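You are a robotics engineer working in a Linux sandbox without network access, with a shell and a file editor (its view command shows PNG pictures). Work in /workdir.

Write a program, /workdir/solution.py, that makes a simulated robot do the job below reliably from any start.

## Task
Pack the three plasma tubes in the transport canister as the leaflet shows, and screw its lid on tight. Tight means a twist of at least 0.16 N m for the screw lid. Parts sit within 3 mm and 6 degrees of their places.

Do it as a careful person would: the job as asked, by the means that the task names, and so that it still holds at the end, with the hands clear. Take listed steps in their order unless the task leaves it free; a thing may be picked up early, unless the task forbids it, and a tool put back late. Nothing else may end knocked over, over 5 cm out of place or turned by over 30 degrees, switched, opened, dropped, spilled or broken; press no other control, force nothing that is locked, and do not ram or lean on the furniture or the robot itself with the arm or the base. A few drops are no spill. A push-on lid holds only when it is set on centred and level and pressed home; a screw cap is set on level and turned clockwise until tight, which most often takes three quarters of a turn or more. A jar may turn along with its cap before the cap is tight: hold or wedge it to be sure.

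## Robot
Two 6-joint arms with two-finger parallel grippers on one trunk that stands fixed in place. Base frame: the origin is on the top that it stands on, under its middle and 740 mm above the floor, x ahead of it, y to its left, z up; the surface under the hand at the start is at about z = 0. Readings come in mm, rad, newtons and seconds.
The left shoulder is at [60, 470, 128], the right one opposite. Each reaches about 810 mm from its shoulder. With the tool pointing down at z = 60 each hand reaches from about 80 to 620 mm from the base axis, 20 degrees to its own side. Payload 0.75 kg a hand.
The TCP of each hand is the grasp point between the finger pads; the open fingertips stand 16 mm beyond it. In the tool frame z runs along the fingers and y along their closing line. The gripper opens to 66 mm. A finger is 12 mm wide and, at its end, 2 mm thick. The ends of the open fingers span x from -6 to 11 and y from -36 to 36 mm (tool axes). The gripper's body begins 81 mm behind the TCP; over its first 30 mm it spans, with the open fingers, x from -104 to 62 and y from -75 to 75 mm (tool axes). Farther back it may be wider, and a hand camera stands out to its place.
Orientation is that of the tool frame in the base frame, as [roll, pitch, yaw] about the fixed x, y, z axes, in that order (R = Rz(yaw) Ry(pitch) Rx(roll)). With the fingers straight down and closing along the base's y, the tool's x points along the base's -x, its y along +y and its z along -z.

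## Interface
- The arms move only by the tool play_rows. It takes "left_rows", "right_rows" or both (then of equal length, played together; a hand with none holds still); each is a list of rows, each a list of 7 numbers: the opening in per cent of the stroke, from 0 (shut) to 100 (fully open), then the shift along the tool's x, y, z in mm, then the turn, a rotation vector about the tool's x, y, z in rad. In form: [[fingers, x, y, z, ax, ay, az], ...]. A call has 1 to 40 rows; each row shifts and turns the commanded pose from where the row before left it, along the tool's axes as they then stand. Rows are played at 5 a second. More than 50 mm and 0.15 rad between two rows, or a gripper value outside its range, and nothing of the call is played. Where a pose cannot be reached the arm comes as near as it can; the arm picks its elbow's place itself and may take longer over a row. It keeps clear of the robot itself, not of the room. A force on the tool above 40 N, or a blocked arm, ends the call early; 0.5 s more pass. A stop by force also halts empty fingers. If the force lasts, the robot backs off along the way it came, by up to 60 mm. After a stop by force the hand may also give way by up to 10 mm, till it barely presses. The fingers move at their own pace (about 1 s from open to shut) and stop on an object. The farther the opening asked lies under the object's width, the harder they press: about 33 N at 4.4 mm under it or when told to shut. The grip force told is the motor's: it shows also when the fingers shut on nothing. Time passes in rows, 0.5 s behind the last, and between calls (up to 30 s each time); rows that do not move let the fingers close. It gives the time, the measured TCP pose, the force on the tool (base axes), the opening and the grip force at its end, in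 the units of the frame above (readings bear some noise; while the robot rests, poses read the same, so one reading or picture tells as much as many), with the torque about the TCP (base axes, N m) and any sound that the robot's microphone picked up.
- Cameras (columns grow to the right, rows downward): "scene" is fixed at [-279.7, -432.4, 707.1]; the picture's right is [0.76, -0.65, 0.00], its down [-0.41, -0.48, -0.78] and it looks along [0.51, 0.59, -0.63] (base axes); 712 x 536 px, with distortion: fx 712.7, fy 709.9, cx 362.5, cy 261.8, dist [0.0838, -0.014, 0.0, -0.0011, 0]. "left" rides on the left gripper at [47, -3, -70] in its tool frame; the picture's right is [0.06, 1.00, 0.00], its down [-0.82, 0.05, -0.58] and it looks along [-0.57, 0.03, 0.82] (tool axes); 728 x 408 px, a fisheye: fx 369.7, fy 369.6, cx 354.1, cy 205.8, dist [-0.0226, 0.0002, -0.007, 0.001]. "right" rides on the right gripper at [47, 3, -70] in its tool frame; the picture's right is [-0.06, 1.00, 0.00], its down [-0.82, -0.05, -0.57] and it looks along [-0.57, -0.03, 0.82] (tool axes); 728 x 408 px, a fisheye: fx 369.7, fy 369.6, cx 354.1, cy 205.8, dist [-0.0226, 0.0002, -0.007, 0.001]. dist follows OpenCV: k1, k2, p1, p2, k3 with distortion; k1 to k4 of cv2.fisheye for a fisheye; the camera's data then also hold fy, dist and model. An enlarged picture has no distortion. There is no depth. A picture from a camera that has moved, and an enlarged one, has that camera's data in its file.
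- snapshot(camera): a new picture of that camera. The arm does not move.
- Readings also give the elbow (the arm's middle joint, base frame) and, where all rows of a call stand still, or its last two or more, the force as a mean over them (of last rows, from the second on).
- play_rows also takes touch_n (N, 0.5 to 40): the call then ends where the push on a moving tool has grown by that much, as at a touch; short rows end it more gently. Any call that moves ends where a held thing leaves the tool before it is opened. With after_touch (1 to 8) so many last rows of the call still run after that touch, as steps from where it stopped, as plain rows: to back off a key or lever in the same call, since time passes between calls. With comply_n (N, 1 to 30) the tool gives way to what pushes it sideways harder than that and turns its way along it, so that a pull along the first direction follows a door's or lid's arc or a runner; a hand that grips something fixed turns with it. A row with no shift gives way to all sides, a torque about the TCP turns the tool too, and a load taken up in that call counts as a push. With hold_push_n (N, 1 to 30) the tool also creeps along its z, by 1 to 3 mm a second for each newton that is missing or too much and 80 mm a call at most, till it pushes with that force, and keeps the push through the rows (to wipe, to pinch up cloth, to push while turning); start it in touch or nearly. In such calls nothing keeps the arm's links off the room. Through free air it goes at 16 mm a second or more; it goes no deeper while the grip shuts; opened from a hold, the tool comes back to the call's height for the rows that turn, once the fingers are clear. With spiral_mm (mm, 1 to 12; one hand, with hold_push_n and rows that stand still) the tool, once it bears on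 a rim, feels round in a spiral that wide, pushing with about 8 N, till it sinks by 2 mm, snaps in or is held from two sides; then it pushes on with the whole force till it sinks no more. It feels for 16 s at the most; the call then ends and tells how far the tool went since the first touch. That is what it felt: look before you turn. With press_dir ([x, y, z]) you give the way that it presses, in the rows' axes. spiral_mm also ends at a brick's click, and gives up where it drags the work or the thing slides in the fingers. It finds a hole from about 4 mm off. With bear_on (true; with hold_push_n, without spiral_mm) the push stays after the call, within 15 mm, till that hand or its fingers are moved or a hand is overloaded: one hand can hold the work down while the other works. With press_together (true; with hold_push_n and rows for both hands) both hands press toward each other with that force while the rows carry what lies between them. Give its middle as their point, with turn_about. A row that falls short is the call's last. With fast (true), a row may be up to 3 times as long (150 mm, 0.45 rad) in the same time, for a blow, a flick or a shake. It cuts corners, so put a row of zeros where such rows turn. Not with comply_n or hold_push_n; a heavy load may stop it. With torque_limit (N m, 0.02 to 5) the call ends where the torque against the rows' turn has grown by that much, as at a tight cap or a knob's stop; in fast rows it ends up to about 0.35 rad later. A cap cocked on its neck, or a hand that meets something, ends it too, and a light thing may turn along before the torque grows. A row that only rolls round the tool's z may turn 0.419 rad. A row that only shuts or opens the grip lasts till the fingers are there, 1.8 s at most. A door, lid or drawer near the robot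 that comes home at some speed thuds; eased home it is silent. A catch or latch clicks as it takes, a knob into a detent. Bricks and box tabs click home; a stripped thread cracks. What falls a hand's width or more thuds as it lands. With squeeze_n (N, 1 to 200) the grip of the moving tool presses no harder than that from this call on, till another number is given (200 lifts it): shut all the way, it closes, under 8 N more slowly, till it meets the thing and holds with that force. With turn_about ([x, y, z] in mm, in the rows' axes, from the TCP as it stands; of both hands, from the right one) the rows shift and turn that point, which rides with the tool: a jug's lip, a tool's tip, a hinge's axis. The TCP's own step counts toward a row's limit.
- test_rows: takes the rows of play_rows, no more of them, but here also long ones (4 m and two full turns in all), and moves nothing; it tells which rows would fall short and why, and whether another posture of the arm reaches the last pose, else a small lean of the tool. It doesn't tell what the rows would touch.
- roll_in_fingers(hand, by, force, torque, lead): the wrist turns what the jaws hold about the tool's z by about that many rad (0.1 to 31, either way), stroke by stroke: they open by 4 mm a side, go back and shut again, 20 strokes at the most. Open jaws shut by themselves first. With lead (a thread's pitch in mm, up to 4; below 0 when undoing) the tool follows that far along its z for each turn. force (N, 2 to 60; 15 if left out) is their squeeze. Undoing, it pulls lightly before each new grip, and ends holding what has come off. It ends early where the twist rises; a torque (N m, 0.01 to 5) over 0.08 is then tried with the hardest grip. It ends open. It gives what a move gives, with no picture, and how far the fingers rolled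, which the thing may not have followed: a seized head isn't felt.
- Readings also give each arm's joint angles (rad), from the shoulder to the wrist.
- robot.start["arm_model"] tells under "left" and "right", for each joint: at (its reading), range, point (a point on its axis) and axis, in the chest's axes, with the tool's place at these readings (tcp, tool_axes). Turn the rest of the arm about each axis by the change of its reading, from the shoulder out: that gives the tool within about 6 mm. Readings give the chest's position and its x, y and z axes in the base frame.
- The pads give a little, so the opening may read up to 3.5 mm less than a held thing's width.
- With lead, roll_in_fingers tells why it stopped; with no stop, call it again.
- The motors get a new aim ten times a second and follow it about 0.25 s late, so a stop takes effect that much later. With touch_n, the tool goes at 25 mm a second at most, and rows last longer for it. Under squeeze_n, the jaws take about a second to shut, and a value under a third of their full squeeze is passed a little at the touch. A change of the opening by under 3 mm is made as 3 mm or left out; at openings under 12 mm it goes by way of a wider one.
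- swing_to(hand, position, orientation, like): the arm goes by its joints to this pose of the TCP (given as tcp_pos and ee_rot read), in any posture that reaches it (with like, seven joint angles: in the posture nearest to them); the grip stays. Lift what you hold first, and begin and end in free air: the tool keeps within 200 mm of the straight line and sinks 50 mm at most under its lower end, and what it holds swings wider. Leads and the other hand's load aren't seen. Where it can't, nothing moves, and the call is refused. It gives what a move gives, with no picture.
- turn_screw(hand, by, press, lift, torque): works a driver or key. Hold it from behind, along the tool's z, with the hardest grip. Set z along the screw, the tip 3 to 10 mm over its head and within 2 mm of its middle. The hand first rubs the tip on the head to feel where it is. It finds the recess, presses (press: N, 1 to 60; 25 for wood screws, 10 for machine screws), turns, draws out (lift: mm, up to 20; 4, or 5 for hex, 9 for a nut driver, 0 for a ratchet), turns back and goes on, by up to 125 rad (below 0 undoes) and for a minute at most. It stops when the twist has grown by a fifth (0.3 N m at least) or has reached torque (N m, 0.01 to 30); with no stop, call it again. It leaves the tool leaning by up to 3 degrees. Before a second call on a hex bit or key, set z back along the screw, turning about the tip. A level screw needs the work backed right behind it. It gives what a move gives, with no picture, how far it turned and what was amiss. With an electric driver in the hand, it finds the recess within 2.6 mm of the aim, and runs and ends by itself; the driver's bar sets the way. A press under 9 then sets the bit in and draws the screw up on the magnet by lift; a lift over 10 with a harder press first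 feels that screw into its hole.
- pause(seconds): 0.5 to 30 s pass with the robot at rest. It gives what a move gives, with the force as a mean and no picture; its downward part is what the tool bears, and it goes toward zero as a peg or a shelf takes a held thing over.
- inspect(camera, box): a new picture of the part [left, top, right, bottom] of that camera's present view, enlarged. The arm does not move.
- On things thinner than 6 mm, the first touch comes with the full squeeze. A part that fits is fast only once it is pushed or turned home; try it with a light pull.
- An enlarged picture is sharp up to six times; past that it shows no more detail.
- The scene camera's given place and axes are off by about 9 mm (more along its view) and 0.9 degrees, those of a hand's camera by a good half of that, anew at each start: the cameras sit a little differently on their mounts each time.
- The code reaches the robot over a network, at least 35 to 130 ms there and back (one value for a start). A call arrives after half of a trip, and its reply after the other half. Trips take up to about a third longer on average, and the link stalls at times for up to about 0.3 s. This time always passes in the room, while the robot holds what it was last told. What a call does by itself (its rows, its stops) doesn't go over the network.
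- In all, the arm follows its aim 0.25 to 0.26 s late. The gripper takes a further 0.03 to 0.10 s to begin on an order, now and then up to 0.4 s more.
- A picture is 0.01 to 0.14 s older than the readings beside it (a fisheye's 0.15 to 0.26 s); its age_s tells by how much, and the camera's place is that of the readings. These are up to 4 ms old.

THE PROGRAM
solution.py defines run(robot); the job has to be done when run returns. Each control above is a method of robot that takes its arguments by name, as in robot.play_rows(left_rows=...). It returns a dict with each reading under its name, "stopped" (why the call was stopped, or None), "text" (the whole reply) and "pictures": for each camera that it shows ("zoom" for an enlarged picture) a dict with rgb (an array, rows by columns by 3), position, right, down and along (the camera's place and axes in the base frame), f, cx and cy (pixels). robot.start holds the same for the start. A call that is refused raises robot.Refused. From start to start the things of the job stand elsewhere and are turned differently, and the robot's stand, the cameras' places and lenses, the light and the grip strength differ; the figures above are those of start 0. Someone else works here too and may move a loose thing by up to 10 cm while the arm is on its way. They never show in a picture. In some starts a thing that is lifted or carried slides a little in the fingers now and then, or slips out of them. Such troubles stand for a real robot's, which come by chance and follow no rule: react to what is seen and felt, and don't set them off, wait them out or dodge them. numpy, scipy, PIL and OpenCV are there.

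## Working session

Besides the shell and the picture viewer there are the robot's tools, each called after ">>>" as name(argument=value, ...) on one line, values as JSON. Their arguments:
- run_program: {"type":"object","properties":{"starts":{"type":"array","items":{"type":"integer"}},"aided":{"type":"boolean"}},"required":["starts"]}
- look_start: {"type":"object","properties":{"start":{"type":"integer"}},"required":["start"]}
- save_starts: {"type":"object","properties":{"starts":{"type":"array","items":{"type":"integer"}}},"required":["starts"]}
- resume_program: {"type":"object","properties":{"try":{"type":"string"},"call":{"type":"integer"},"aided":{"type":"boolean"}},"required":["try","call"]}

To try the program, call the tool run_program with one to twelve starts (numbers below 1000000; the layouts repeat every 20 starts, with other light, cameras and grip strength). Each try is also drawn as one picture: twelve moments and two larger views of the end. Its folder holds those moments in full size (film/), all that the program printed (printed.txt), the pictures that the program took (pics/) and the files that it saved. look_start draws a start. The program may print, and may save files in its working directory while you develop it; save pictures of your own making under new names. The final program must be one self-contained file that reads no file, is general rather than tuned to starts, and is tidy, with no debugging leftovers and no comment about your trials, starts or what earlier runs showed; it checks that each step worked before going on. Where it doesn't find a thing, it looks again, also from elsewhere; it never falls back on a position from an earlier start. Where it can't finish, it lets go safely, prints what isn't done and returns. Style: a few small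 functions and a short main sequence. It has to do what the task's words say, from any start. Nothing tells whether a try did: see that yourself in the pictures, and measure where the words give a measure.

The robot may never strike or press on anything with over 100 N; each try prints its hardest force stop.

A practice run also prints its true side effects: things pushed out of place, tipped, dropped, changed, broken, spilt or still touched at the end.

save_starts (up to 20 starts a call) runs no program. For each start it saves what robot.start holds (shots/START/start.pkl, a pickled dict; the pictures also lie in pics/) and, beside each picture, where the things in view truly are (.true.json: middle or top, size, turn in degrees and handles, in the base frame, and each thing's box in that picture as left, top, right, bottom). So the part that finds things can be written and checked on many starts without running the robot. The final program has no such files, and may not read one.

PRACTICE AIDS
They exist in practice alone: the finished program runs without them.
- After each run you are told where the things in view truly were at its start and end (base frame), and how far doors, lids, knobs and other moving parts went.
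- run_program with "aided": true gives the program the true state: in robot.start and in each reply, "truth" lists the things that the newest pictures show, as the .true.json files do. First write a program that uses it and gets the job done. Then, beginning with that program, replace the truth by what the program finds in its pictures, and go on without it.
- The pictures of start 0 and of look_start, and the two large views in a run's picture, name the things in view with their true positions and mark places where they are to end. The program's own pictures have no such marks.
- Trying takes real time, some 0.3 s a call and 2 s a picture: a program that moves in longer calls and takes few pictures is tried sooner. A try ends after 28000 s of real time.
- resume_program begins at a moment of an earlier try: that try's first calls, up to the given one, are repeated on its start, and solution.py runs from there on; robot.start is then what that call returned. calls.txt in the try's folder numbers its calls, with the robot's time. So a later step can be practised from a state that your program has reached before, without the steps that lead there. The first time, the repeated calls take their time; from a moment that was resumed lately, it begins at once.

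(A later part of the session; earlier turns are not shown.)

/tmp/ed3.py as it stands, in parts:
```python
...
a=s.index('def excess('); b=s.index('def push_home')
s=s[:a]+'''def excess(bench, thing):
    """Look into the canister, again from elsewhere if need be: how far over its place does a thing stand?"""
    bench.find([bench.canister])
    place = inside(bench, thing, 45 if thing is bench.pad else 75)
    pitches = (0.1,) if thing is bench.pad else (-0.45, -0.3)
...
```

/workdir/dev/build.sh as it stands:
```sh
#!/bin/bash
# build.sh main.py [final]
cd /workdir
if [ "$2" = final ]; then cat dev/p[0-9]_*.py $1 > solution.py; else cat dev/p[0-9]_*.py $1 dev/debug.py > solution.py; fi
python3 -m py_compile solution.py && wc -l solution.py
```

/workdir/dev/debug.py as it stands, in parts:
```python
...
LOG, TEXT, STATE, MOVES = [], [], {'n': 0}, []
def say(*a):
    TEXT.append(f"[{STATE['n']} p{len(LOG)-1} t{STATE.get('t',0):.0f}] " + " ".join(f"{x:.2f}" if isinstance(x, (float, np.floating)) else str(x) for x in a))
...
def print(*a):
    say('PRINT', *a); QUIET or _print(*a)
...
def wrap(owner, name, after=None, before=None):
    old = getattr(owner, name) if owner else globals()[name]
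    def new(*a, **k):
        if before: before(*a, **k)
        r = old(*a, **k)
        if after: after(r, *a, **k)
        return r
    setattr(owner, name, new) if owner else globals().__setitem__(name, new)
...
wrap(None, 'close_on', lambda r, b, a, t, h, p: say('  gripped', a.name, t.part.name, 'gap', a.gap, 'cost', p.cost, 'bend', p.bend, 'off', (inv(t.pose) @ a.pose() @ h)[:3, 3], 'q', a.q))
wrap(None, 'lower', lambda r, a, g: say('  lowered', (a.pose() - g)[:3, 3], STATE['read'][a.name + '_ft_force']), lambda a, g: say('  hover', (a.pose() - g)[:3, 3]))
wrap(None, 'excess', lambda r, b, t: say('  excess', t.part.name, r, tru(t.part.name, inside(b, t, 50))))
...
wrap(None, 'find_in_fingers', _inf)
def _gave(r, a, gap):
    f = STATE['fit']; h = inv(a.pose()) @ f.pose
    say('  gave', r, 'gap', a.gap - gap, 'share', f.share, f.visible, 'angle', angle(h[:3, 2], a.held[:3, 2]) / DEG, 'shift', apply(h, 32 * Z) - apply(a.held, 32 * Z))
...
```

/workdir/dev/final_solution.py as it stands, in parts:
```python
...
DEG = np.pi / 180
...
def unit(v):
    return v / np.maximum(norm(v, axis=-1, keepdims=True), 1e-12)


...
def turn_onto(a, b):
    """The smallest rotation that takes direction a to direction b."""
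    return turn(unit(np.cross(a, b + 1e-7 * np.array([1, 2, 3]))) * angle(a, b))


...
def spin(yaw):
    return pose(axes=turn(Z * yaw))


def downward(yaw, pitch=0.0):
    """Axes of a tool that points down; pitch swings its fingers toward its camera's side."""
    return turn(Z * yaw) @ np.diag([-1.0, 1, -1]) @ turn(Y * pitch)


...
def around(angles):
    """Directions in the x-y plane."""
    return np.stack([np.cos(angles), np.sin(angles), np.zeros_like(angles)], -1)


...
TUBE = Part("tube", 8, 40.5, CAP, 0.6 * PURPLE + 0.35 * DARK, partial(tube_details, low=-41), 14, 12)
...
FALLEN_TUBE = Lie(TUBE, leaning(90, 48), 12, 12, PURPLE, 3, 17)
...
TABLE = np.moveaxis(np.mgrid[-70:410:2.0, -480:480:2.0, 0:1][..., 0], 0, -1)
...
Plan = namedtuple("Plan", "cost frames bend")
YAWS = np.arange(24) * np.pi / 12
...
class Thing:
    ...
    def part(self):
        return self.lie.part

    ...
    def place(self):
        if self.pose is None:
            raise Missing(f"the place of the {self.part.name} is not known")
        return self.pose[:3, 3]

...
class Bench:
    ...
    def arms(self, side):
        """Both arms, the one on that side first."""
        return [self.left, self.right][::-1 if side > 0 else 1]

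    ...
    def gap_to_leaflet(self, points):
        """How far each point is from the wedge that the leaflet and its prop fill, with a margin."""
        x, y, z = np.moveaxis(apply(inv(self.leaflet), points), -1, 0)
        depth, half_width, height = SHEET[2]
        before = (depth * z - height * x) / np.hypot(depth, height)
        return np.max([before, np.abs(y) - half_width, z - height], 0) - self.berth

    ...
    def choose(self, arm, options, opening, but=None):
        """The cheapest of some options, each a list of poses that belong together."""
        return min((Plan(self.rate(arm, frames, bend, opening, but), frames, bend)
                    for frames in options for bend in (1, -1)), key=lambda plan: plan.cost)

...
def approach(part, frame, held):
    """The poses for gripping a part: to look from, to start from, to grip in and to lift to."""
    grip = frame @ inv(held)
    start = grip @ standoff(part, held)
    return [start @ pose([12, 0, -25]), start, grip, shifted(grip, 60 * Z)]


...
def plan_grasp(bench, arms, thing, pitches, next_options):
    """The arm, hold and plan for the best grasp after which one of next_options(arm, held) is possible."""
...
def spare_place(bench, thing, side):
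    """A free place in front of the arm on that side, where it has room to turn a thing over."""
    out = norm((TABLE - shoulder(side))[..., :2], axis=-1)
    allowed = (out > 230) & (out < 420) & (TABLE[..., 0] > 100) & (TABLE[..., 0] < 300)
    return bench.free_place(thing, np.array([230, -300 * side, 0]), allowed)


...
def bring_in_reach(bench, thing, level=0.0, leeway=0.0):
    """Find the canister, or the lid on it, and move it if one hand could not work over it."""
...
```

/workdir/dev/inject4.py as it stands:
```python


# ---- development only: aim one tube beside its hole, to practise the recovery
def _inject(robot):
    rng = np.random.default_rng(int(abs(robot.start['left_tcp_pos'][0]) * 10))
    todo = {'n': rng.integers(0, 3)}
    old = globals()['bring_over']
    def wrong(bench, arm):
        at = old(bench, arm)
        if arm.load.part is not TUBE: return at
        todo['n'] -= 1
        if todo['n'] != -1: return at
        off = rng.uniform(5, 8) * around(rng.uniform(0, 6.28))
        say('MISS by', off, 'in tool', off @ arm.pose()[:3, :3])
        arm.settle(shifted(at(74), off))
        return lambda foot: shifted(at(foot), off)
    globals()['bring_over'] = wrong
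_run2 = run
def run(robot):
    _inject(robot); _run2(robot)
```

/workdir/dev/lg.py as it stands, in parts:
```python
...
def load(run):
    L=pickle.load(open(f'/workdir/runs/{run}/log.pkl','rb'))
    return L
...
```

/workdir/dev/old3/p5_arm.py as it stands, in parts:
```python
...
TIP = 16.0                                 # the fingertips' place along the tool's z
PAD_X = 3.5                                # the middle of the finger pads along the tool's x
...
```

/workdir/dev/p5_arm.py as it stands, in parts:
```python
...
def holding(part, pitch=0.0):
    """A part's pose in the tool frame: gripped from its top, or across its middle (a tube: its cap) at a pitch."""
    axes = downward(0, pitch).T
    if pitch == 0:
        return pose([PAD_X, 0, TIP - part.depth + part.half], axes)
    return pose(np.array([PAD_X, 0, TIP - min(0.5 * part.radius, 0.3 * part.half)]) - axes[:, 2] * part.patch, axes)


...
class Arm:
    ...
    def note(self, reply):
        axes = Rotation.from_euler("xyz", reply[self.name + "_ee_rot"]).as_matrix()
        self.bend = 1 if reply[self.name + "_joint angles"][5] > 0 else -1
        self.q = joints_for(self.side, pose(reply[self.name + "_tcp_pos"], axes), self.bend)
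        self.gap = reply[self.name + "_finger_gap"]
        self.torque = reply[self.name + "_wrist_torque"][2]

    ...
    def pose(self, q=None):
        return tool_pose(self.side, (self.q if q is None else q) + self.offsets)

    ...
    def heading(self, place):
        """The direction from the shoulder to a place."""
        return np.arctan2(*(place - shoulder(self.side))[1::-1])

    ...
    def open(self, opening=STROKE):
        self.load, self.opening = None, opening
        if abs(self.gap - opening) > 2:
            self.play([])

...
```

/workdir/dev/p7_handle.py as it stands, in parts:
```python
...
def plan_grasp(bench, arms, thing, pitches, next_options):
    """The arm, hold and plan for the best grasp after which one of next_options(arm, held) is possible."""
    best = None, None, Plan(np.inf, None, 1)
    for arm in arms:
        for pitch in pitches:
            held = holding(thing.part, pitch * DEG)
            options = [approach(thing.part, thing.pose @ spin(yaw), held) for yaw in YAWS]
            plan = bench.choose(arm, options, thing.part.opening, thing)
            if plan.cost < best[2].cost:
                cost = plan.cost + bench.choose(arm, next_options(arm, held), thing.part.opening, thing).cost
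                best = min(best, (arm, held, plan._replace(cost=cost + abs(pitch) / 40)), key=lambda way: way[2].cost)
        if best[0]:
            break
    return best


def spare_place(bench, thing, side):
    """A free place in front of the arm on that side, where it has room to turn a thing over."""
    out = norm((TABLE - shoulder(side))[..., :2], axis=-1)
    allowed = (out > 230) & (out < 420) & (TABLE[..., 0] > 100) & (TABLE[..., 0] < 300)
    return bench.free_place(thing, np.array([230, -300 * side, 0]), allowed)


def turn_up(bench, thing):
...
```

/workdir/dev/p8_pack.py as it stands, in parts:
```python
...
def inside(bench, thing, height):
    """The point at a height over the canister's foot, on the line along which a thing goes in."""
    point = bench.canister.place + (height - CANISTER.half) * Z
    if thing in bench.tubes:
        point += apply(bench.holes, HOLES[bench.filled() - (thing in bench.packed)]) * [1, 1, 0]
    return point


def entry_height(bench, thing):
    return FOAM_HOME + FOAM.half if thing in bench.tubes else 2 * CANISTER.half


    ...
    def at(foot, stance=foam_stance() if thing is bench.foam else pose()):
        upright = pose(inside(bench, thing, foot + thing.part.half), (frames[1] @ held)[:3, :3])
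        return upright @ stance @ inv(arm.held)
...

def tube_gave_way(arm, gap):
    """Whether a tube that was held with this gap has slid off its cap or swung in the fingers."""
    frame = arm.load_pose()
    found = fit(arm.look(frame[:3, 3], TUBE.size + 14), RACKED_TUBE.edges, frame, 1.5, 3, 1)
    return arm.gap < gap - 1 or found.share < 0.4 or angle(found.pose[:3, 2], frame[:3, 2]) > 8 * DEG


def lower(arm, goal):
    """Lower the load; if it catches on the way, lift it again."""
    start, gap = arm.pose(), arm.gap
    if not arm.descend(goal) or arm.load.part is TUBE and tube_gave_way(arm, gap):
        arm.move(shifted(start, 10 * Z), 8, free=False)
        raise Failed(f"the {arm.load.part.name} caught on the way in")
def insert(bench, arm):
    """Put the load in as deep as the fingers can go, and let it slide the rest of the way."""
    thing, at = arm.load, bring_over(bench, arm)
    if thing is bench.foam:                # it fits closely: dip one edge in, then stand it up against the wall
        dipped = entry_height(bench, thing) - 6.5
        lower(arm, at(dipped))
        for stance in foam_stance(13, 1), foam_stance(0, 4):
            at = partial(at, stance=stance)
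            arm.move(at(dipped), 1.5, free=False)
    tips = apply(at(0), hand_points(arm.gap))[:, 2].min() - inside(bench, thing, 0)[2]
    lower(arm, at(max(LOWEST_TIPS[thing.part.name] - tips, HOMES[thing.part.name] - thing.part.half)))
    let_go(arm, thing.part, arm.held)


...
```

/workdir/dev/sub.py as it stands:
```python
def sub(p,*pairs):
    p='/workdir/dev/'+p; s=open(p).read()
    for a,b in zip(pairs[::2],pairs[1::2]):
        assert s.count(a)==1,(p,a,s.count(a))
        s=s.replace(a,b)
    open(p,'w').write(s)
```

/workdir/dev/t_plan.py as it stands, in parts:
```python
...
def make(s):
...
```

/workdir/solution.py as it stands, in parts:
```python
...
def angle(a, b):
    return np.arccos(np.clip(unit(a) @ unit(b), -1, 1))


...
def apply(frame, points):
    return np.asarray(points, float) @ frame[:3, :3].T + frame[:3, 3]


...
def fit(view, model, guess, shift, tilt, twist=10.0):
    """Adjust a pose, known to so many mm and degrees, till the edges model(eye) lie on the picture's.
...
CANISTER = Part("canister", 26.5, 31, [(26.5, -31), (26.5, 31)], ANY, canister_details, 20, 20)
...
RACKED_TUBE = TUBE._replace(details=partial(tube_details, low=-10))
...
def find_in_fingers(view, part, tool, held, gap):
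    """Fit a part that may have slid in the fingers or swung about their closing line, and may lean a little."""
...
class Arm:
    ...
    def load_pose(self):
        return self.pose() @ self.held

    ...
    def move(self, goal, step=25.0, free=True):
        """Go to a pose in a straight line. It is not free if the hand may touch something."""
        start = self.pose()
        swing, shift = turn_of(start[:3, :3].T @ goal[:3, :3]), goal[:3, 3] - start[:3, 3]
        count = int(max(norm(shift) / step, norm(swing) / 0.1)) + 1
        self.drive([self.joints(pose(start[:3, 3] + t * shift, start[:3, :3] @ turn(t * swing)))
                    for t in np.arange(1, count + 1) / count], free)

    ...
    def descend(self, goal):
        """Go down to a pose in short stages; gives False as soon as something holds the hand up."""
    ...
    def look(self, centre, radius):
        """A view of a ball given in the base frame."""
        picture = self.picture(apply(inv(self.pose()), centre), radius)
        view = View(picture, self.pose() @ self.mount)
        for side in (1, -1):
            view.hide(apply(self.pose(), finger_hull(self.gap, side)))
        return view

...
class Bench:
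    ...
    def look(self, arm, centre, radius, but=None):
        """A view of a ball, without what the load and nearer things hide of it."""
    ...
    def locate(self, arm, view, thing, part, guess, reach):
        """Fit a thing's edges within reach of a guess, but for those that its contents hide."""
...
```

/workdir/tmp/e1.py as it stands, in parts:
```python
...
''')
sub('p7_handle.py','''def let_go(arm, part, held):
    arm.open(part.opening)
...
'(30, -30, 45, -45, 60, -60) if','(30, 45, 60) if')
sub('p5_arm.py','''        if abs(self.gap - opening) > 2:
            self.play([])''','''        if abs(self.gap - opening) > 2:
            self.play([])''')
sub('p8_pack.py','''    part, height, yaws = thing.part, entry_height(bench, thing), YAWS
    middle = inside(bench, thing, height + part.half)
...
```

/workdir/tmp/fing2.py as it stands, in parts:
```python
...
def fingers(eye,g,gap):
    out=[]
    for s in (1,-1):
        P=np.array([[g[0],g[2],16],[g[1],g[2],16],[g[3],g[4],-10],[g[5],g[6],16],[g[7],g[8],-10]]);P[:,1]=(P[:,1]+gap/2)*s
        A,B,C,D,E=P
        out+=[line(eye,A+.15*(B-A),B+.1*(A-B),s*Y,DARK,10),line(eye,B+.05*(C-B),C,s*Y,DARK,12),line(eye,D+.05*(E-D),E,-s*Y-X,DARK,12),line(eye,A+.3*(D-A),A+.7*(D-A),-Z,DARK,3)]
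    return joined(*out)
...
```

```bash
cd /workdir; cat dev/t_plan.py; grep -E "calib|leaflet" runs/063_start168/say.txt | cut -c1-200
```

```text
"""offline planning study: layouts + displaced things"""
import sys,pickle,glob,re,json,time; sys.path.insert(0,'/workdir/dev')
exec(''.join(open(f).read() for f in sorted(glob.glob('/workdir/dev/p[1-8]_*.py'))))
np.set_printoptions(precision=1, suppress=True, linewidth=200)
LEAF={0:(429,-20,-111),1:(383,17,-93),2:(355,-152,-84),3:(399,15,-106),4:(368,79,-90),5:(380,60,-91),6:(390,-61,-102),7:(413,-137,-104),8:(452,-41,-77),9:(411,51,-80),10:(401,-25,-96),11:(355,-45,-84),12:(447,-103,-85),13:(425,-22,-84),14:(396,-6,-93),15:(438,-18,-80),16:(383,-36,-96),17:(387,-147,-87),18:(384,-32,-80),19:(370,83,-95)}
LB={0:(142,-187,-99),1:(126,-206,-117),2:(51,-278,-78),3:(108,-186,-123),4:(51,-180,-56),5:(29,-246,-81),6:(146,-245,-94),7:(161,-302,-96),8:(146,-223,-94),9:(180,-197,-118),10:(98,-176,-75),11:(33,-140,-90),12:(182,-214,-96),13:(203,-122,-70),14:(62,-157,-125),15:(151,-171,-88),16:(114,-198,-76),17:(176,-276,-104),18:(55,-128,-94),19:(127,-142,-98)}
TB={0:(146,218,-91),1:(144,235,-95),2:(121,173,-87),3:(98,210,-90),4:(80,189,-98),5:(151,144,-96),6:(100,176,-76),7:(144,112,-93),8:(106,184,-102),9:(99,199,-104),10:(148,210,-90),11:(85,260,-90),12:(145,160,-91),13:(190,258,-79),14:(118,236,-84),15:(164,204,-92),16:(124,204,-82),17:(160,99,-80),18:(98,260,-90),19:(98,210,-90)}
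class R: pass
def rect(P,c,w,h):
    l=apply(inv(pose([c[0],c[1],0],turn(Z*c[2]*DEG))),P); return np.maximum(abs(l[...,0])-w/2,abs(l[...,1])-h/2)
def make(s):
    r=R(); r.start=pickle.load(open(f'/workdir/shots/{s}/start.pkl','rb')); b=Bench(r)
    for a in b.left,b.right:
        a.calibrated=True; a.bend=1; a.q=a.joints(pose([190,-380*a.side,240],downward(0)),1)
    txt=open(glob.glob(f'/workdir/runs/04[56]_start{100+s}/say.txt')[0]).read(); txt=txt[:txt.index('STEP pad')]
    tubes=[]
    for m in re.finditer(r'see ([a-z ]+) \[(.*?)\] ax\[(.*?)\] ([\d.]+) ([\d.]+)',txt):
        n=m[1]; T=pose(np.array(m[2].split(),float),turn_onto(Z,unit(np.array(m[3].split(),float))))
        if float(m[4])<0.75: continue
        if n=='tube':
            if all(norm(T[:3,3]-t[:3,3])>15 for t in tubes): tubes.append(T)
        else: {'canister':b.canister,'pad':b.pad,'foam insert':b.foam,'lid':b.lid}[n].note(T)
    for t,T in zip(b.tubes,tubes): t.note(T)
    b.rack=[post(t.place*[1,1,0],t.place*[1,1,0]+38*Z,25) for t in b.tubes]
    b.covered=(rect(TABLE,LB[s],110,120)<4)|(rect(TABLE,TB[s],150,170)<4)
    x,y,yaw=LEAF[s]; b.leaflet=pose([x,y,0],turn(Z*(yaw+90)*DEG))@pose([-100,0,0])
    return b
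TRACE=[]
def take(bench,arm,thing,held,plan):
    TRACE.append(f"take {thing.part.name[:4]} {arm.name[0]} p{np.degrees(angle(held[:3,2],-Z)):.0f} c{plan.cost:.1f}")
    thing.pose=None; arm.load,arm.held,arm.attempts=thing,held,0; arm.q=arm.joints(plan.frames[2],plan.bend); arm.bend=plan.bend; arm.gap=2*thing.part.radius
    if thing.part is RACKED_TUBE: thing.lie=FALLEN_TUBE
def _goto(arm,frame,bend=None):
    arm.bend=bend or arm.bend; arm.q=arm.joints(frame)
Arm.move=lambda a,g,*x,**k: _goto(a,g)
def _go(b,a,g,bend=1): b.visited=g; _goto(a,g,bend)
Bench.go=_go
_choose=Bench.choose
def _gb(b,arm,options,opening,purpose,but=None):
    plan=b.choose(arm,options,opening,but)
    if plan.cost==np.inf: raise Failed(f"the {arm.name} hand has no room to {purpose}")
    TRACE.append(f"go c{plan.cost:.1f}"); b.go(arm,plan.frames[0],plan.bend); return plan.frames
Bench.go_best=_gb
def stand(arm,level=0):
    t=arm.load; T=arm.load_pose(); T=shifted(T,(level-t.part.foot(T))*Z)
    if abs(T[2,2])>0.7:
        T=pose(T[:3,3]*[1,1,0]+(t.part.half+level)*Z, np.eye(3) if T[2,2]>0 else turn(X*np.pi))
    t.note(T); arm.load=None; TRACE.append(f"stood {t.place.round().astype(int)}")
def sim(b,thing):
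    arm=fetch(b,thing); plan=b.choose(arm,ways_in(b,thing,arm,arm.held),arm.gap,b.canister)
    TRACE.append(f"in c{plan.cost:.1f}")
    if plan.cost==np.inf: raise Failed('no way in')
    arm.load=None; b.packed.append(thing)
def views(b,arm):
    c=b.canister.place
    return sum(b.rate(arm,[viewpoint(c+10*Z,arm.heading(c)+arm.side*yaw,pitch,140)],1,STROKE,None)<np.inf for yaw,pitch in ((0,-0.3),(-0.9,-0.3),(-1.5,0),(0.9,-0.3),(0,-0.6),(0.5,0),(-0.5,-0.55)))
if __name__=='__main__':
  for s in map(int,sys.argv[1:]):
    b=make(s); TRACE.clear()
    try:
        for t in b.pad,b.foam,*b.tubes,b.lid: sim(b,t); TRACE.append('|')
        b.lid.lie=LID_ON_CANISTER; b.lid.note(pose(b.canister.place*[1,1,0]+80*Z)); b.canister.pose=None
        w=plan_tightening(b,holding(LID._replace(depth=14))); TRACE.append(f"tight {w[1].cost:.1f} {w[3].cost:.1f}")
    except Failed as e: TRACE.append(f'FAILED {e}')
    print(s,' '.join(TRACE).replace('take ','').replace(' c',' '),flush=True)
[35 p12 t102] calib left [-0.    0.05 -0.05 -0.47 -0.2  -4.16] [164.82  31.27  30.29]
[37 p13 t109] leaflet left [360.67 -61.28] 13.19
[74 p29 t210] calib right [ 0.    0.17  0.52 -1.25  0.86  6.15] [159.6   28.23  30.43]
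[76 p30 t216] leaflet right [356.26 -67.46] 12.28
```

```bash
cd /workdir; cat > tmp/t4.py <<'EOF'
import sys; sys.argv=sys.argv[:1]
exec(open('/workdir/dev/t_plan.py').read().split("if __name__")[0])
b=make(8); b.canister.note(pose([176,15,31]))
for o in b.pad,b.foam: o.pose=None; b.packed.append(o)
print([t.place for t in b.tubes])
order=sorted(b.tubes,key=lambda t:-t.place[0]); b.tubes=order
b.tubes[0].pose=None; b.packed.append(b.tubes[0]); t=b.tubes[1]; t.lie=FALLEN_TUBE
t.note(pose([77.9,65.5,5.4],turn_onto(Z,unit(np.array([-0.91,0.4,0.02])))))
for arm in b.arms(1):
  for shift in 0,20,32,45,60:
    o=[]
    for p in 45,60,-45,-60,120,-120,135,-135,150,-150,90,-90:
        held=holding(TUBE,p*DEG)@pose(Z*shift)
        c=b.choose(arm,[approach(TUBE,t.pose@spin(y),held) for y in YAWS],TUBE.opening,t).cost
        o.append(f"{p}:{c:.1f}")
    print(arm.name,shift,*o)
EOF
python3 tmp/t4.py
```

```text
[array([102.3, 145.1,  48.8]), array([141.3, 136.8,  48.7]), array([ 63. , 153.2,  48.9])]
right 0 45:inf 60:inf -45:inf -60:inf 120:inf -120:5.7 135:inf -135:inf 150:inf -150:inf 90:inf -90:6.4
right 20 45:inf 60:inf -45:inf -60:inf 120:inf -120:inf 135:inf -135:inf 150:inf -150:inf 90:3.1 -90:4.5
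right 32 45:inf 60:inf -45:inf -60:inf 120:inf -120:inf 135:inf -135:inf 150:inf -150:inf 90:2.1 -90:2.5
right 45 45:inf 60:inf -45:inf -60:inf 120:inf -120:inf 135:inf -135:inf 150:inf -150:inf 90:1.9 -90:1.8
right 60 45:inf 60:inf -45:inf -60:inf 120:inf -120:inf 135:inf -135:inf 150:inf -150:inf 90:1.9 -90:5.4
left 0 45:inf 60:inf -45:inf -60:inf 120:inf -120:5.8 135:inf -135:inf 150:inf -150:inf 90:4.7 -90:5.8
left 20 45:inf 60:inf -45:inf -60:inf 120:inf -120:inf 135:inf -135:inf 150:inf -150:inf 90:2.6 -90:4.3
left 32 45:inf 60:inf -45:inf -60:inf 120:inf -120:inf 135:inf -135:inf 150:inf -150:inf 90:1.8 -90:2.4
left 45 45:inf 60:inf -45:inf -60:inf 120:inf -120:inf 135:inf -135:inf 150:inf -150:inf 90:1.6 -90:1.8
left 60 45:inf 60:inf -45:inf -60:inf 120:inf -120:inf 135:inf -135:inf 150:inf -150:inf 90:1.7 -90:5.5
```

```bash
cd /workdir; (time python3 dev/t_drop.py 8 tube 0 1 2 3 4 5 6 7 8 9 > tmp/drop_a0.txt) 2>&1 | grep real & (python3 dev/t_drop.py 8 tube 10 11 12 13 14 15 16 17 18 19 > tmp/drop_a1.txt); wait; cut -c1-200 tmp/drop_a0.txt tmp/drop_a1.txt
```

```text
real	5m36.127s
2 tube [131  37   8] [ 0.2 -1. ] gaps 13 stand 81 leaf 83 no hand gets at the tube cani r p0 c0.0 stood [114 -40  31] cani r p0 c0.0 stood [114 -40  31] cani r p0 c0.0 stood [114 -40  31]
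2 tube [169  -6   8] [-0.9  0.4] gaps 18 stand 82 leaf 28 no hand gets at the tube cani r p0 c0.0 stood [114 -40  31] cani r p0 c0.0 stood [114 -40  31] cani r p0 c0.0 stood [114 -40  31]
4 tube [33 72  8] [ 1.  -0.3] gaps 48 stand 24 leaf 169 no hand gets at the tube 
5 tube [43 94  8] [-0.3 -0.9] gaps 27 stand 16 leaf 192 no hand gets at the tube 
7 tube [88 -9  8] [-0.9 -0.3] gaps 9 stand 4 leaf 182 no hand gets at the tube cani r p0 c0.1 stood [206 -20  31]
7 tube [ 95 -75   8] [0.3 1. ] gaps 3 stand 59 leaf 188 the tube does not stay upright cani r p0 c0.0 stood [192 -24  31]  r p90 c4.4 go c1.2 stood [ 198 -202    8]  r p120 c4.9 go c0.8 stood [ 198 -2
7 tube [ 79 -16   8] [0.7 0.7] gaps 26 stand 12 leaf 199 the tube does not stay upright cani r p0 c0.0 stood [174 -30  31]  r p90 c8.6 go c1.1 stood [ 198 -202    8]  r p120 c4.9 go c0.8 stood [ 198 -
7 tube [138 -75   8] [-0.9  0.3] gaps 5 stand 70 leaf 123 the tube does not stay upright cani r p0 c0.1 stood [206 -20  31]  r p120 c6.0 go c1.3 stood [ 198 -202    8]  r p120 c4.9 go c0.9 stood [ 198
{'tube': (72, 80)}
12 tube [152  70   8] [-1.   0.2] gaps 14 stand 84 leaf 121 no hand gets at the tube cani r p0 c0.0 stood [198 -24  31] cani r p0 c0.0 stood [198 -24  31] cani r p0 c0.0 stood [198 -24  31]
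12 tube [33 80  8] [ 0.1 -1. ] gaps 49 stand 3 leaf 253 no hand gets at the tube 
16 tube [42 68  8] [ 0.3 -0.9] gaps 47 stand 9 leaf 199 no hand gets at the tube cani l p0 c0.1 stood [134 -18  31]
{'tube': (77, 80)}
```

```bash
cd /workdir/dev; python3 - <<'EOF'
from sub import sub
sub('p5_arm.py','''    """A part's pose in the tool frame: gripped from its top, or across its middle (a tube: its cap) at a pitch."""
    axes = downward(0, pitch).T
    if pitch == 0:
        return pose([PAD_X, 0, TIP - part.depth + part.half], axes)
    return pose(np.array([PAD_X, 0, TIP - min(0.5 * part.radius, 0.3 * part.half)]) - axes[:, 2] * part.patch, axes)
''','''    """A part's pose in the tool frame: gripped from its top, or across its middle (a tube at a slant: its cap)."""
    axes = downward(0, pitch).T
    if pitch == 0:
        return pose([PAD_X, 0, TIP - part.depth + part.half], axes)
    along = part.patch if abs(np.cos(pitch)) > 0.1 else 0
    return pose(np.array([PAD_X, 0, TIP - min(0.5 * part.radius, 0.3 * part.half)]) - along * axes[:, 2], axes)
''')
EOF
cd ..; (time python3 dev/t_drop.py 8 tube 0 1 2 3 4 5 6 7 8 9 > tmp/drop_b0.txt) 2>&1 | grep real & (python3 dev/t_drop.py 8 tube 10 11 12 13 14 15 16 17 18 19 > tmp/drop_b1.txt); wait; cut -c1-200 tmp/drop_b0.txt tmp/drop_b1.txt
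```

```text
real	6m36.320s
0 tube [45 82  8] [ 0.9 -0.4] gaps 84 stand 40 leaf 221 no hand gets at the tube 
3 tube [ 1 91  8] [0.4 0.9] gaps 34 stand 6 leaf 254 no hand gets at the tube 
4 tube [33 72  8] [ 1.  -0.3] gaps 48 stand 24 leaf 169 no hand gets at the tube 
4 tube [76 31  8] [0.2 1. ] gaps 26 stand 14 leaf 156 no hand gets at the tube cani r p0 c0.1 stood [148   0  31] cani r p0 c0.0 stood [148   0  31] cani r p0 c0.0 stood [148   0  31]
5 tube [44 70  8] [-0.2  1. ] gaps 41 stand 8 leaf 192 no hand gets at the tube 
5 tube [43 94  8] [-0.3 -0.9] gaps 27 stand 16 leaf 192 no hand gets at the tube 
7 tube [88 -9  8] [-0.9 -0.3] gaps 9 stand 4 leaf 182 no hand gets at the tube cani r p0 c0.1 stood [206 -20  31]
7 tube [ 79 -16   8] [0.7 0.7] gaps 26 stand 12 leaf 199 no hand gets at the tube cani r p0 c0.0 stood [174 -30  31] cani r p0 c0.0 stood [174 -30  31] cani r p0 c0.0 stood [174 -30  31]
7 tube [ 87 -23   8] [ 0. -1.] gaps 23 stand 32 leaf 199 no hand gets at the tube cani r p0 c0.0 stood [164 -32  31] cani r p0 c0.0 stood [164 -32  31] cani r p0 c0.0 stood [164 -32  31]
7 tube [138 -75   8] [-0.9  0.3] gaps 5 stand 70 leaf 123 the tube does not stay upright cani r p0 c0.1 stood [206 -20  31]  r p120 c6.0 go c1.3 stood [ 198 -202    8]  r p120 c4.9 go c0.9 stood [ 198
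8 tube [64 65  8] [0.7 0.7] gaps 24 stand 4 leaf 189 no hand gets at the tube cani l p0 c0.1 stood [164  32  31] cani l p0 c0.0 stood [164  32  31] cani l p0 c0.0 stood [164  32  31]
{'tube': (69, 80)}
10 tube [85 13  8] [ 0.8 -0.6] gaps 38 stand 9 leaf 157 no hand gets at the tube cani r p0 c0.1 stood [200 -14  31] cani r p0 c0.1 stood [200 -14  31] cani r p0 c0.1 stood [200 -14  31]
12 tube [33 80  8] [ 0.1 -1. ] gaps 49 stand 3 leaf 253 no hand gets at the tube 
12 tube [83 19  8] [0.4 0.9] gaps 41 stand 17 leaf 199 no hand gets at the tube 
16 tube [42 68  8] [ 0.3 -0.9] gaps 47 stand 9 leaf 199 no hand gets at the tube cani l p0 c0.1 stood [134 -18  31]
17 tube [107  -6   8] [1.  0.1] gaps 2 stand 20 leaf 114 no hand gets at the tube cani l p0 c0.2 stood [204 -10  31] cani l p0 c0.1 stood [204 -10  31] cani l p0 c0.1 stood [204 -10  31]
{'tube': (75, 80)}
```

```bash
cd /workdir/dev; python3 - <<'EOF'
from sub import sub
sub('p5_arm.py','''    """A part's pose in the tool frame: gripped from its top, or across its middle (a tube at a slant: its cap)."""
''','''    """A part's pose in the tool frame: gripped from its top, or across its middle (a tube: its cap) at a pitch."""
''','''    along = part.patch if abs(np.cos(pitch)) > 0.1 else 0
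    return pose(np.array([PAD_X, 0, TIP - min(0.5 * part.radius, 0.3 * part.half)]) - along * axes[:, 2], axes)
''','''    return pose(np.array([PAD_X, 0, TIP - min(0.5 * part.radius, 0.3 * part.half)]) - axes[:, 2] * part.patch, axes)
''')
sub('p7_handle.py','''    best = None, None, Plan(np.inf, None, 1)
    for arm in arms:
        for pitch in pitches:
            held = holding(thing.part, pitch * DEG)
''','''    best = None, None, Plan(np.inf, None, 1)
    grips = [(pitch, 0) for pitch in pitches]
    if thing.part is TUBE and 90 in pitches:       # square across, it can be taken by its body too
        grips += itertools.product(pitches, (28, 56))
    for arm in arms:
        for pitch, below_cap in grips:
            held = holding(thing.part, pitch * DEG) @ pose(below_cap * Z)
''')
EOF
cd ..; (time python3 dev/t_drop.py 8 tube 0 1 2 3 4 5 6 7 8 9 > tmp/drop_c0.txt) 2>&1 | grep real & (python3 dev/t_drop.py 8 tube 10 11 12 13 14 15 16 17 18 19 > tmp/drop_c1.txt); wait; cut -c1-200 tmp/drop_c0.txt tmp/drop_c1.txt
```

```text
real	4m54.267s
4 tube [33 72  8] [ 1.  -0.3] gaps 48 stand 24 leaf 169 no hand gets at the tube 
7 tube [88 -9  8] [-0.9 -0.3] gaps 9 stand 4 leaf 182 the tube does not stay upright cani r p0 c0.1 stood [206 -20  31]  r p90 c6.2 go c0.6 stood [ 198 -202    8]  r p120 c6.5 go c0.9 stood [ 198 -202
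7 tube [ 95 -75   8] [0.3 1. ] gaps 3 stand 59 leaf 188 the tube does not stay upright  r p90 c3.4 go c0.5 stood [ 198 -202    8]  r p120 c5.8 go c0.9 stood [ 198 -202    8]  r p120 c4.7 go c0.8 stood
7 tube [ 79 -16   8] [0.7 0.7] gaps 26 stand 12 leaf 199 the tube does not stay upright cani r p0 c0.0 stood [174 -30  31]  r p90 c8.6 go c1.1 stood [ 198 -202    8]  r p120 c4.9 go c0.8 stood [ 198 -
7 tube [138 -75   8] [-0.9  0.3] gaps 5 stand 70 leaf 123 the tube does not stay upright cani r p0 c0.1 stood [206 -20  31]  r p120 c6.0 go c1.3 stood [ 198 -202    8]  r p120 c4.9 go c0.9 stood [ 198
{'tube': (75, 80)}
16 tube [42 68  8] [ 0.3 -0.9] gaps 47 stand 9 leaf 199 no hand gets at the tube cani l p0 c0.1 stood [134 -18  31]
{'tube': (79, 80)}
```

```bash
cd /workdir; cat > tmp/t4.py <<'EOF'
import sys; sys.argv=sys.argv[:1]
exec(open('/workdir/dev/t_plan.py').read().split("if __name__")[0])
for s in range(20):
    b=make(s); bring_in_reach(b,b.canister)
    for o in b.pad,b.foam: o.pose=None; b.packed.append(o)
    t=b.tubes[0]; t.lie=FALLEN_TUBE; o=[]
    for arm in b.arms(1):
        t.pose=None; p=spare_place(b,t,arm.side); cs=[]
        for d in -0.35,0,0.35:
            t.note(pose(p+7*Z,turn_onto(Z,around(arm.heading(p)-arm.side*np.pi/2+d))))
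            cs.append(plan_grasp(b,[arm],t,(45,60),partial(ways_in,b,t))[2].cost)
        o.append(f"{arm.name} {p[:2]} leaf {b.gap_to_leaflet(p):.0f} {np.array(cs)}")
    print(s,*o,flush=True)
EOF
python3 tmp/t4.py
```

```text
0 right [ 248. -336.] leaf 140 [2.7 3.1 3.3] left [250. 338.] leaf 159 [3.2 2.8 2.5]
1 right [ 230. -300.] leaf 105 [3.2 2.6 3.1] left [282. 314.] leaf 71 [3.2 3.  2.6]
2 right [ 290. -452.] leaf 72 [2.6 2.9 3.4] left [230. 300.] leaf 243 [3.1 2.6 3.2]
3 right [ 230. -300.] leaf 129 [3.2 2.6 3.1] left [230. 300.] leaf 112 [3.3 2.6 3.1]
4 right [ 230. -300.] leaf 159 [3.1 2.6 3. ] left [268. 370.] leaf 71 [2.7 3.1 3. ]
5 right [ 230. -300.] leaf 143 [3.1 2.5 3. ] left [190. 280.] leaf 71 [inf 5.6 3.6]
6 right [ 246. -328.] leaf 71 [2.7 3.3 3.2] left [230. 300.] leaf 104 [3.  2.5 3. ]
7 right [ 198. -202.] leaf 71 [inf inf inf] left [230. 300.] leaf 160 [2.9 2.5 3.1]
8 right [ 242. -312.] leaf 134 [3.  3.  2.8] left [230. 300.] leaf 162 [3.  2.5 3.1]
9 right [ 236. -314.] leaf 109 [3.1 2.9 2.7] left [230. 314.] leaf 70 [3.4 2.9 3.5]
10 right [ 230. -300.] leaf 71 [3.2 2.7 3.6] left [246. 332.] leaf 119 [3.  3.1 2.7]
11 right [ 184. -276.] leaf 72 [3.8 5.9 inf] left [230. 300.] leaf 136 [3.1 2.6 3.2]
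12 right [ 238. -324.] leaf 101 [2.8 3.3 3.1] left [230. 300.] leaf 200 [3.  2.6 3.1]
13 right [ 230. -300.] leaf 97 [3.1 2.6 3.4] left [298. 380.] leaf 193 [3.  2.9 2.5]
14 right [ 230. -300.] leaf 82 [3.2 2.6 3.2] left [246. 300.] leaf 78 [2.8 2.7 3.1]
15 right [ 230. -300.] leaf 123 [3.1 2.6 3.2] left [240. 326.] leaf 153 [2.8 3.3 2.8]
16 right [ 230. -312.] leaf 70 [3.5 2.9 3.2] left [244. 306.] leaf 106 [2.7 2.9 3.1]
17 right [ 194. -174.] leaf 72 [inf inf inf] left [230. 300.] leaf 235 [3.1 2.6 3.2]
18 right [ 230. -300.] leaf 75 [3.2 2.7 5.1] left [232. 300.] leaf 133 [3.  2.6 3.1]
19 right [ 230. -300.] leaf 174 [3.2 2.6 3.1] left [274. 384.] leaf 71 [3.  3.2 2.7]
```

```bash
cd /workdir/dev; python3 - <<'EOF'
from sub import sub
sub('p7_handle.py','''    allowed = (out > 230) & (out < 420) & (TABLE[..., 0] > 100) & (TABLE[..., 0] < 300)
''','''    allowed = (out > 230) & (out < 420) & (TABLE[..., 0] > 100) & (TABLE[..., 0] < 300)
    if thing.part is TUBE:                 # the hand will lean outward to take it again
        allowed &= bench.gap_to_leaflet(TABLE + 105 * X) > 0
''')
EOF
cd ..; sed -i 's/o.append(f"{arm.name} {p\[:2\]} leaf/o.append(f"{arm.name} {p[:2]} board {min(rect(p,LB[s],110,120),rect(p,TB[s],150,170)):.0f} thing {min(gap_to(x,p+20*Z) for x in b.solids(t)):.0f} leaf/' tmp/t4.py; python3 tmp/t4.py
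```

```text
0 right [ 248. -336.] board 76 thing 72 leaf 140 [2.7 3.1 3.3] left [250. 338.] board 47 thing 126 leaf 159 [3.2 2.8 2.5]
1 right [ 230. -300.] board 75 thing 90 leaf 105 [3.2 2.6 3.1] left [282. 314.] board 46 thing 136 leaf 71 [3.2 3.  2.6]
2 right [ 290. -452.] board 165 thing 126 leaf 72 [2.6 2.9 3.4] left [230. 300.] board 46 thing 135 leaf 243 [3.1 2.6 3.2]
3 right [ 230. -300.] board 104 thing 132 leaf 129 [3.2 2.6 3.1] left [230. 300.] board 47 thing 132 leaf 112 [3.3 2.6 3.1]
4 right [ 230. -300.] board 145 thing 135 leaf 159 [3.1 2.6 3. ] left [268. 370.] board 130 thing 126 leaf 71 [2.7 3.1 3. ]
5 right [ 230. -300.] board 130 thing 123 leaf 143 [3.1 2.5 3. ] left [260. 354.] board 145 thing 126 leaf 72 [3.  2.6 3.2]
6 right [ 246. -328.] board 46 thing 128 leaf 71 [2.7 3.3 3.2] left [230. 300.] board 71 thing 135 leaf 104 [3.  2.5 3. ]
7 right [ 282. -404.] board 71 thing 127 leaf 71 [2.9 2.6 3.2] left [230. 300.] board 117 thing 135 leaf 160 [2.9 2.5 3.1]
8 right [ 242. -312.] board 42 thing 136 leaf 134 [3.  3.  2.8] left [230. 300.] board 64 thing 135 leaf 162 [3.  2.5 3.1]
9 right [ 236. -314.] board 44 thing 130 leaf 109 [3.1 2.9 2.7] left [230. 314.] board 68 thing 126 leaf 70 [3.4 2.9 3.5]
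10 right [ 230. -300.] board 99 thing 79 leaf 71 [3.2 2.7 3.6] left [246. 332.] board 47 thing 127 leaf 119 [3.  3.1 2.7]
11 right [ 184. -276.] board 91 thing 125 leaf 72 [3.8 5.9 inf] left [230. 300.] board 60 thing 103 leaf 136 [3.1 2.6 3.2]
12 right [ 238. -324.] board 49 thing 125 leaf 101 [2.8 3.3 3.1] left [230. 300.] board 66 thing 135 leaf 200 [3.  2.6 3.1]
13 right [ 230. -300.] board 121 thing 135 leaf 97 [3.1 2.6 3.4] left [298. 380.] board 44 thing 138 leaf 193 [3.  2.9 2.5]
14 right [ 230. -300.] board 160 thing 135 leaf 82 [3.2 2.6 3.2] left [246. 300.] board 49 thing 99 leaf 78 [2.8 2.7 3.1]
15 right [ 230. -300.] board 77 thing 92 leaf 123 [3.1 2.6 3.2] left [240. 326.] board 50 thing 126 leaf 153 [2.8 3.3 2.8]
16 right [ 230. -312.] board 84 thing 127 leaf 70 [3.5 2.9 3.2] left [244. 306.] board 48 thing 132 leaf 106 [2.7 2.9 3.1]
17 right [ 170. -168.] board 48 thing 91 leaf 92 [4.4 7.8 inf] left [230. 300.] board 111 thing 135 leaf 235 [3.1 2.6 3.2]
18 right [ 230. -300.] board 127 thing 135 leaf 75 [3.2 2.7 5.1] left [232. 300.] board 49 thing 92 leaf 133 [3.  2.6 3.1]
19 right [ 230. -300.] board 87 thing 135 leaf 174 [3.2 2.6 3.1] left [274. 384.] board 99 thing 126 leaf 71 [3.  3.2 2.7]
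```

```bash
cd /workdir/dev; python3 - <<'EOF'
from sub import sub
sub('p8_pack.py','''def tube_gave_way(arm, gap):
    """Whether a tube that was held with this gap has slid off its cap or swung in the fingers."""
    frame = arm.load_pose()
    found = fit(arm.look(frame[:3, 3], TUBE.size + 14), RACKED_TUBE.edges, frame, 1.5, 3, 1)
    return arm.gap < gap - 1 or found.share < 0.4 or angle(found.pose[:3, 2], frame[:3, 2]) > 8 * DEG


def lower(arm, goal):
    """Lower the load; if it catches on the way, lift it again."""
    start, gap = arm.pose(), arm.gap
    if not arm.descend(goal) or arm.load.part is TUBE and tube_gave_way(arm, gap):
''','''def sits_in_hole(bench, arm):
    """Whether the held tube's end is seen in its hole, with the canister where it was."""
    canister, frame = bench.canister, arm.load_pose()
    tube = find_in_fingers(arm.look(frame[:3, 3], TUBE.size + 14), TUBE, arm.pose(), arm.held, arm.gap)
    seen = bench.locate(arm, bench.look(arm, canister.place, 60, canister), canister, CANISTER, canister.pose, 12)
    end = apply(tube.pose, -TUBE.half * Z) - inside(bench, arm.load, entry_height(bench, arm.load))
    pushed = norm((seen.pose - canister.pose)[:2, 3]) * (seen.share > 0.7)
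    return norm(end[:2]) < 5 and end[2] < -1 and pushed < 5


def lower(arm, goal, has_entered=lambda: True):
    """Lower the load; if it catches on the way, lift it again."""
    start = arm.pose()
    if not (arm.descend(goal) and has_entered()):
''','''            arm.move(at(dipped), 1.5, free=False)
    tips =''','''            arm.move(at(dipped), 1.5, free=False)
    if thing in bench.tubes:
        lower(arm, at(entry_height(bench, thing) - 5), partial(sits_in_hole, bench, arm))
    tips =''')
s=open('debug.py').read()
s=s[:s.index('def _gave')]
s+='''def _keep(key): return lambda r, *a, **k: STATE.__setitem__(key, r)
wrap(None, 'find_in_fingers', _keep('tube')); wrap(Bench, 'locate', _keep('seen'))
def _sits(r, b, a):
    t, c = STATE['tube'], STATE['seen']; hole = inside(b, a.load, entry_height(b, a.load)); ax = a.pose()[:3, :3]
    say('  sits', r, 'end', apply(t.pose, -TUBE.half * Z) - hole, t.share, 'believed', apply(a.load_pose(), -TUBE.half * Z) - hole, 'canister', (c.pose - b.canister.pose)[:3, 3], c.share, c.visible)
wrap(None, 'sits_in_hole', _sits)
'''
s=s.replace("wrap(None, 'lower', lambda r, a, g: say(","wrap(None, 'lower', lambda r, a, g, *k: say(").replace("lambda a, g: say('  hover'","lambda a, g, *k: say('  hover'")
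open('debug.py','w').write(s)
EOF
cd ..; dev/build.sh dev/main.py; cat dev/inject4.py >> solution.py; python3 -m py_compile solution.py
```

```text
1842 solution.py
```

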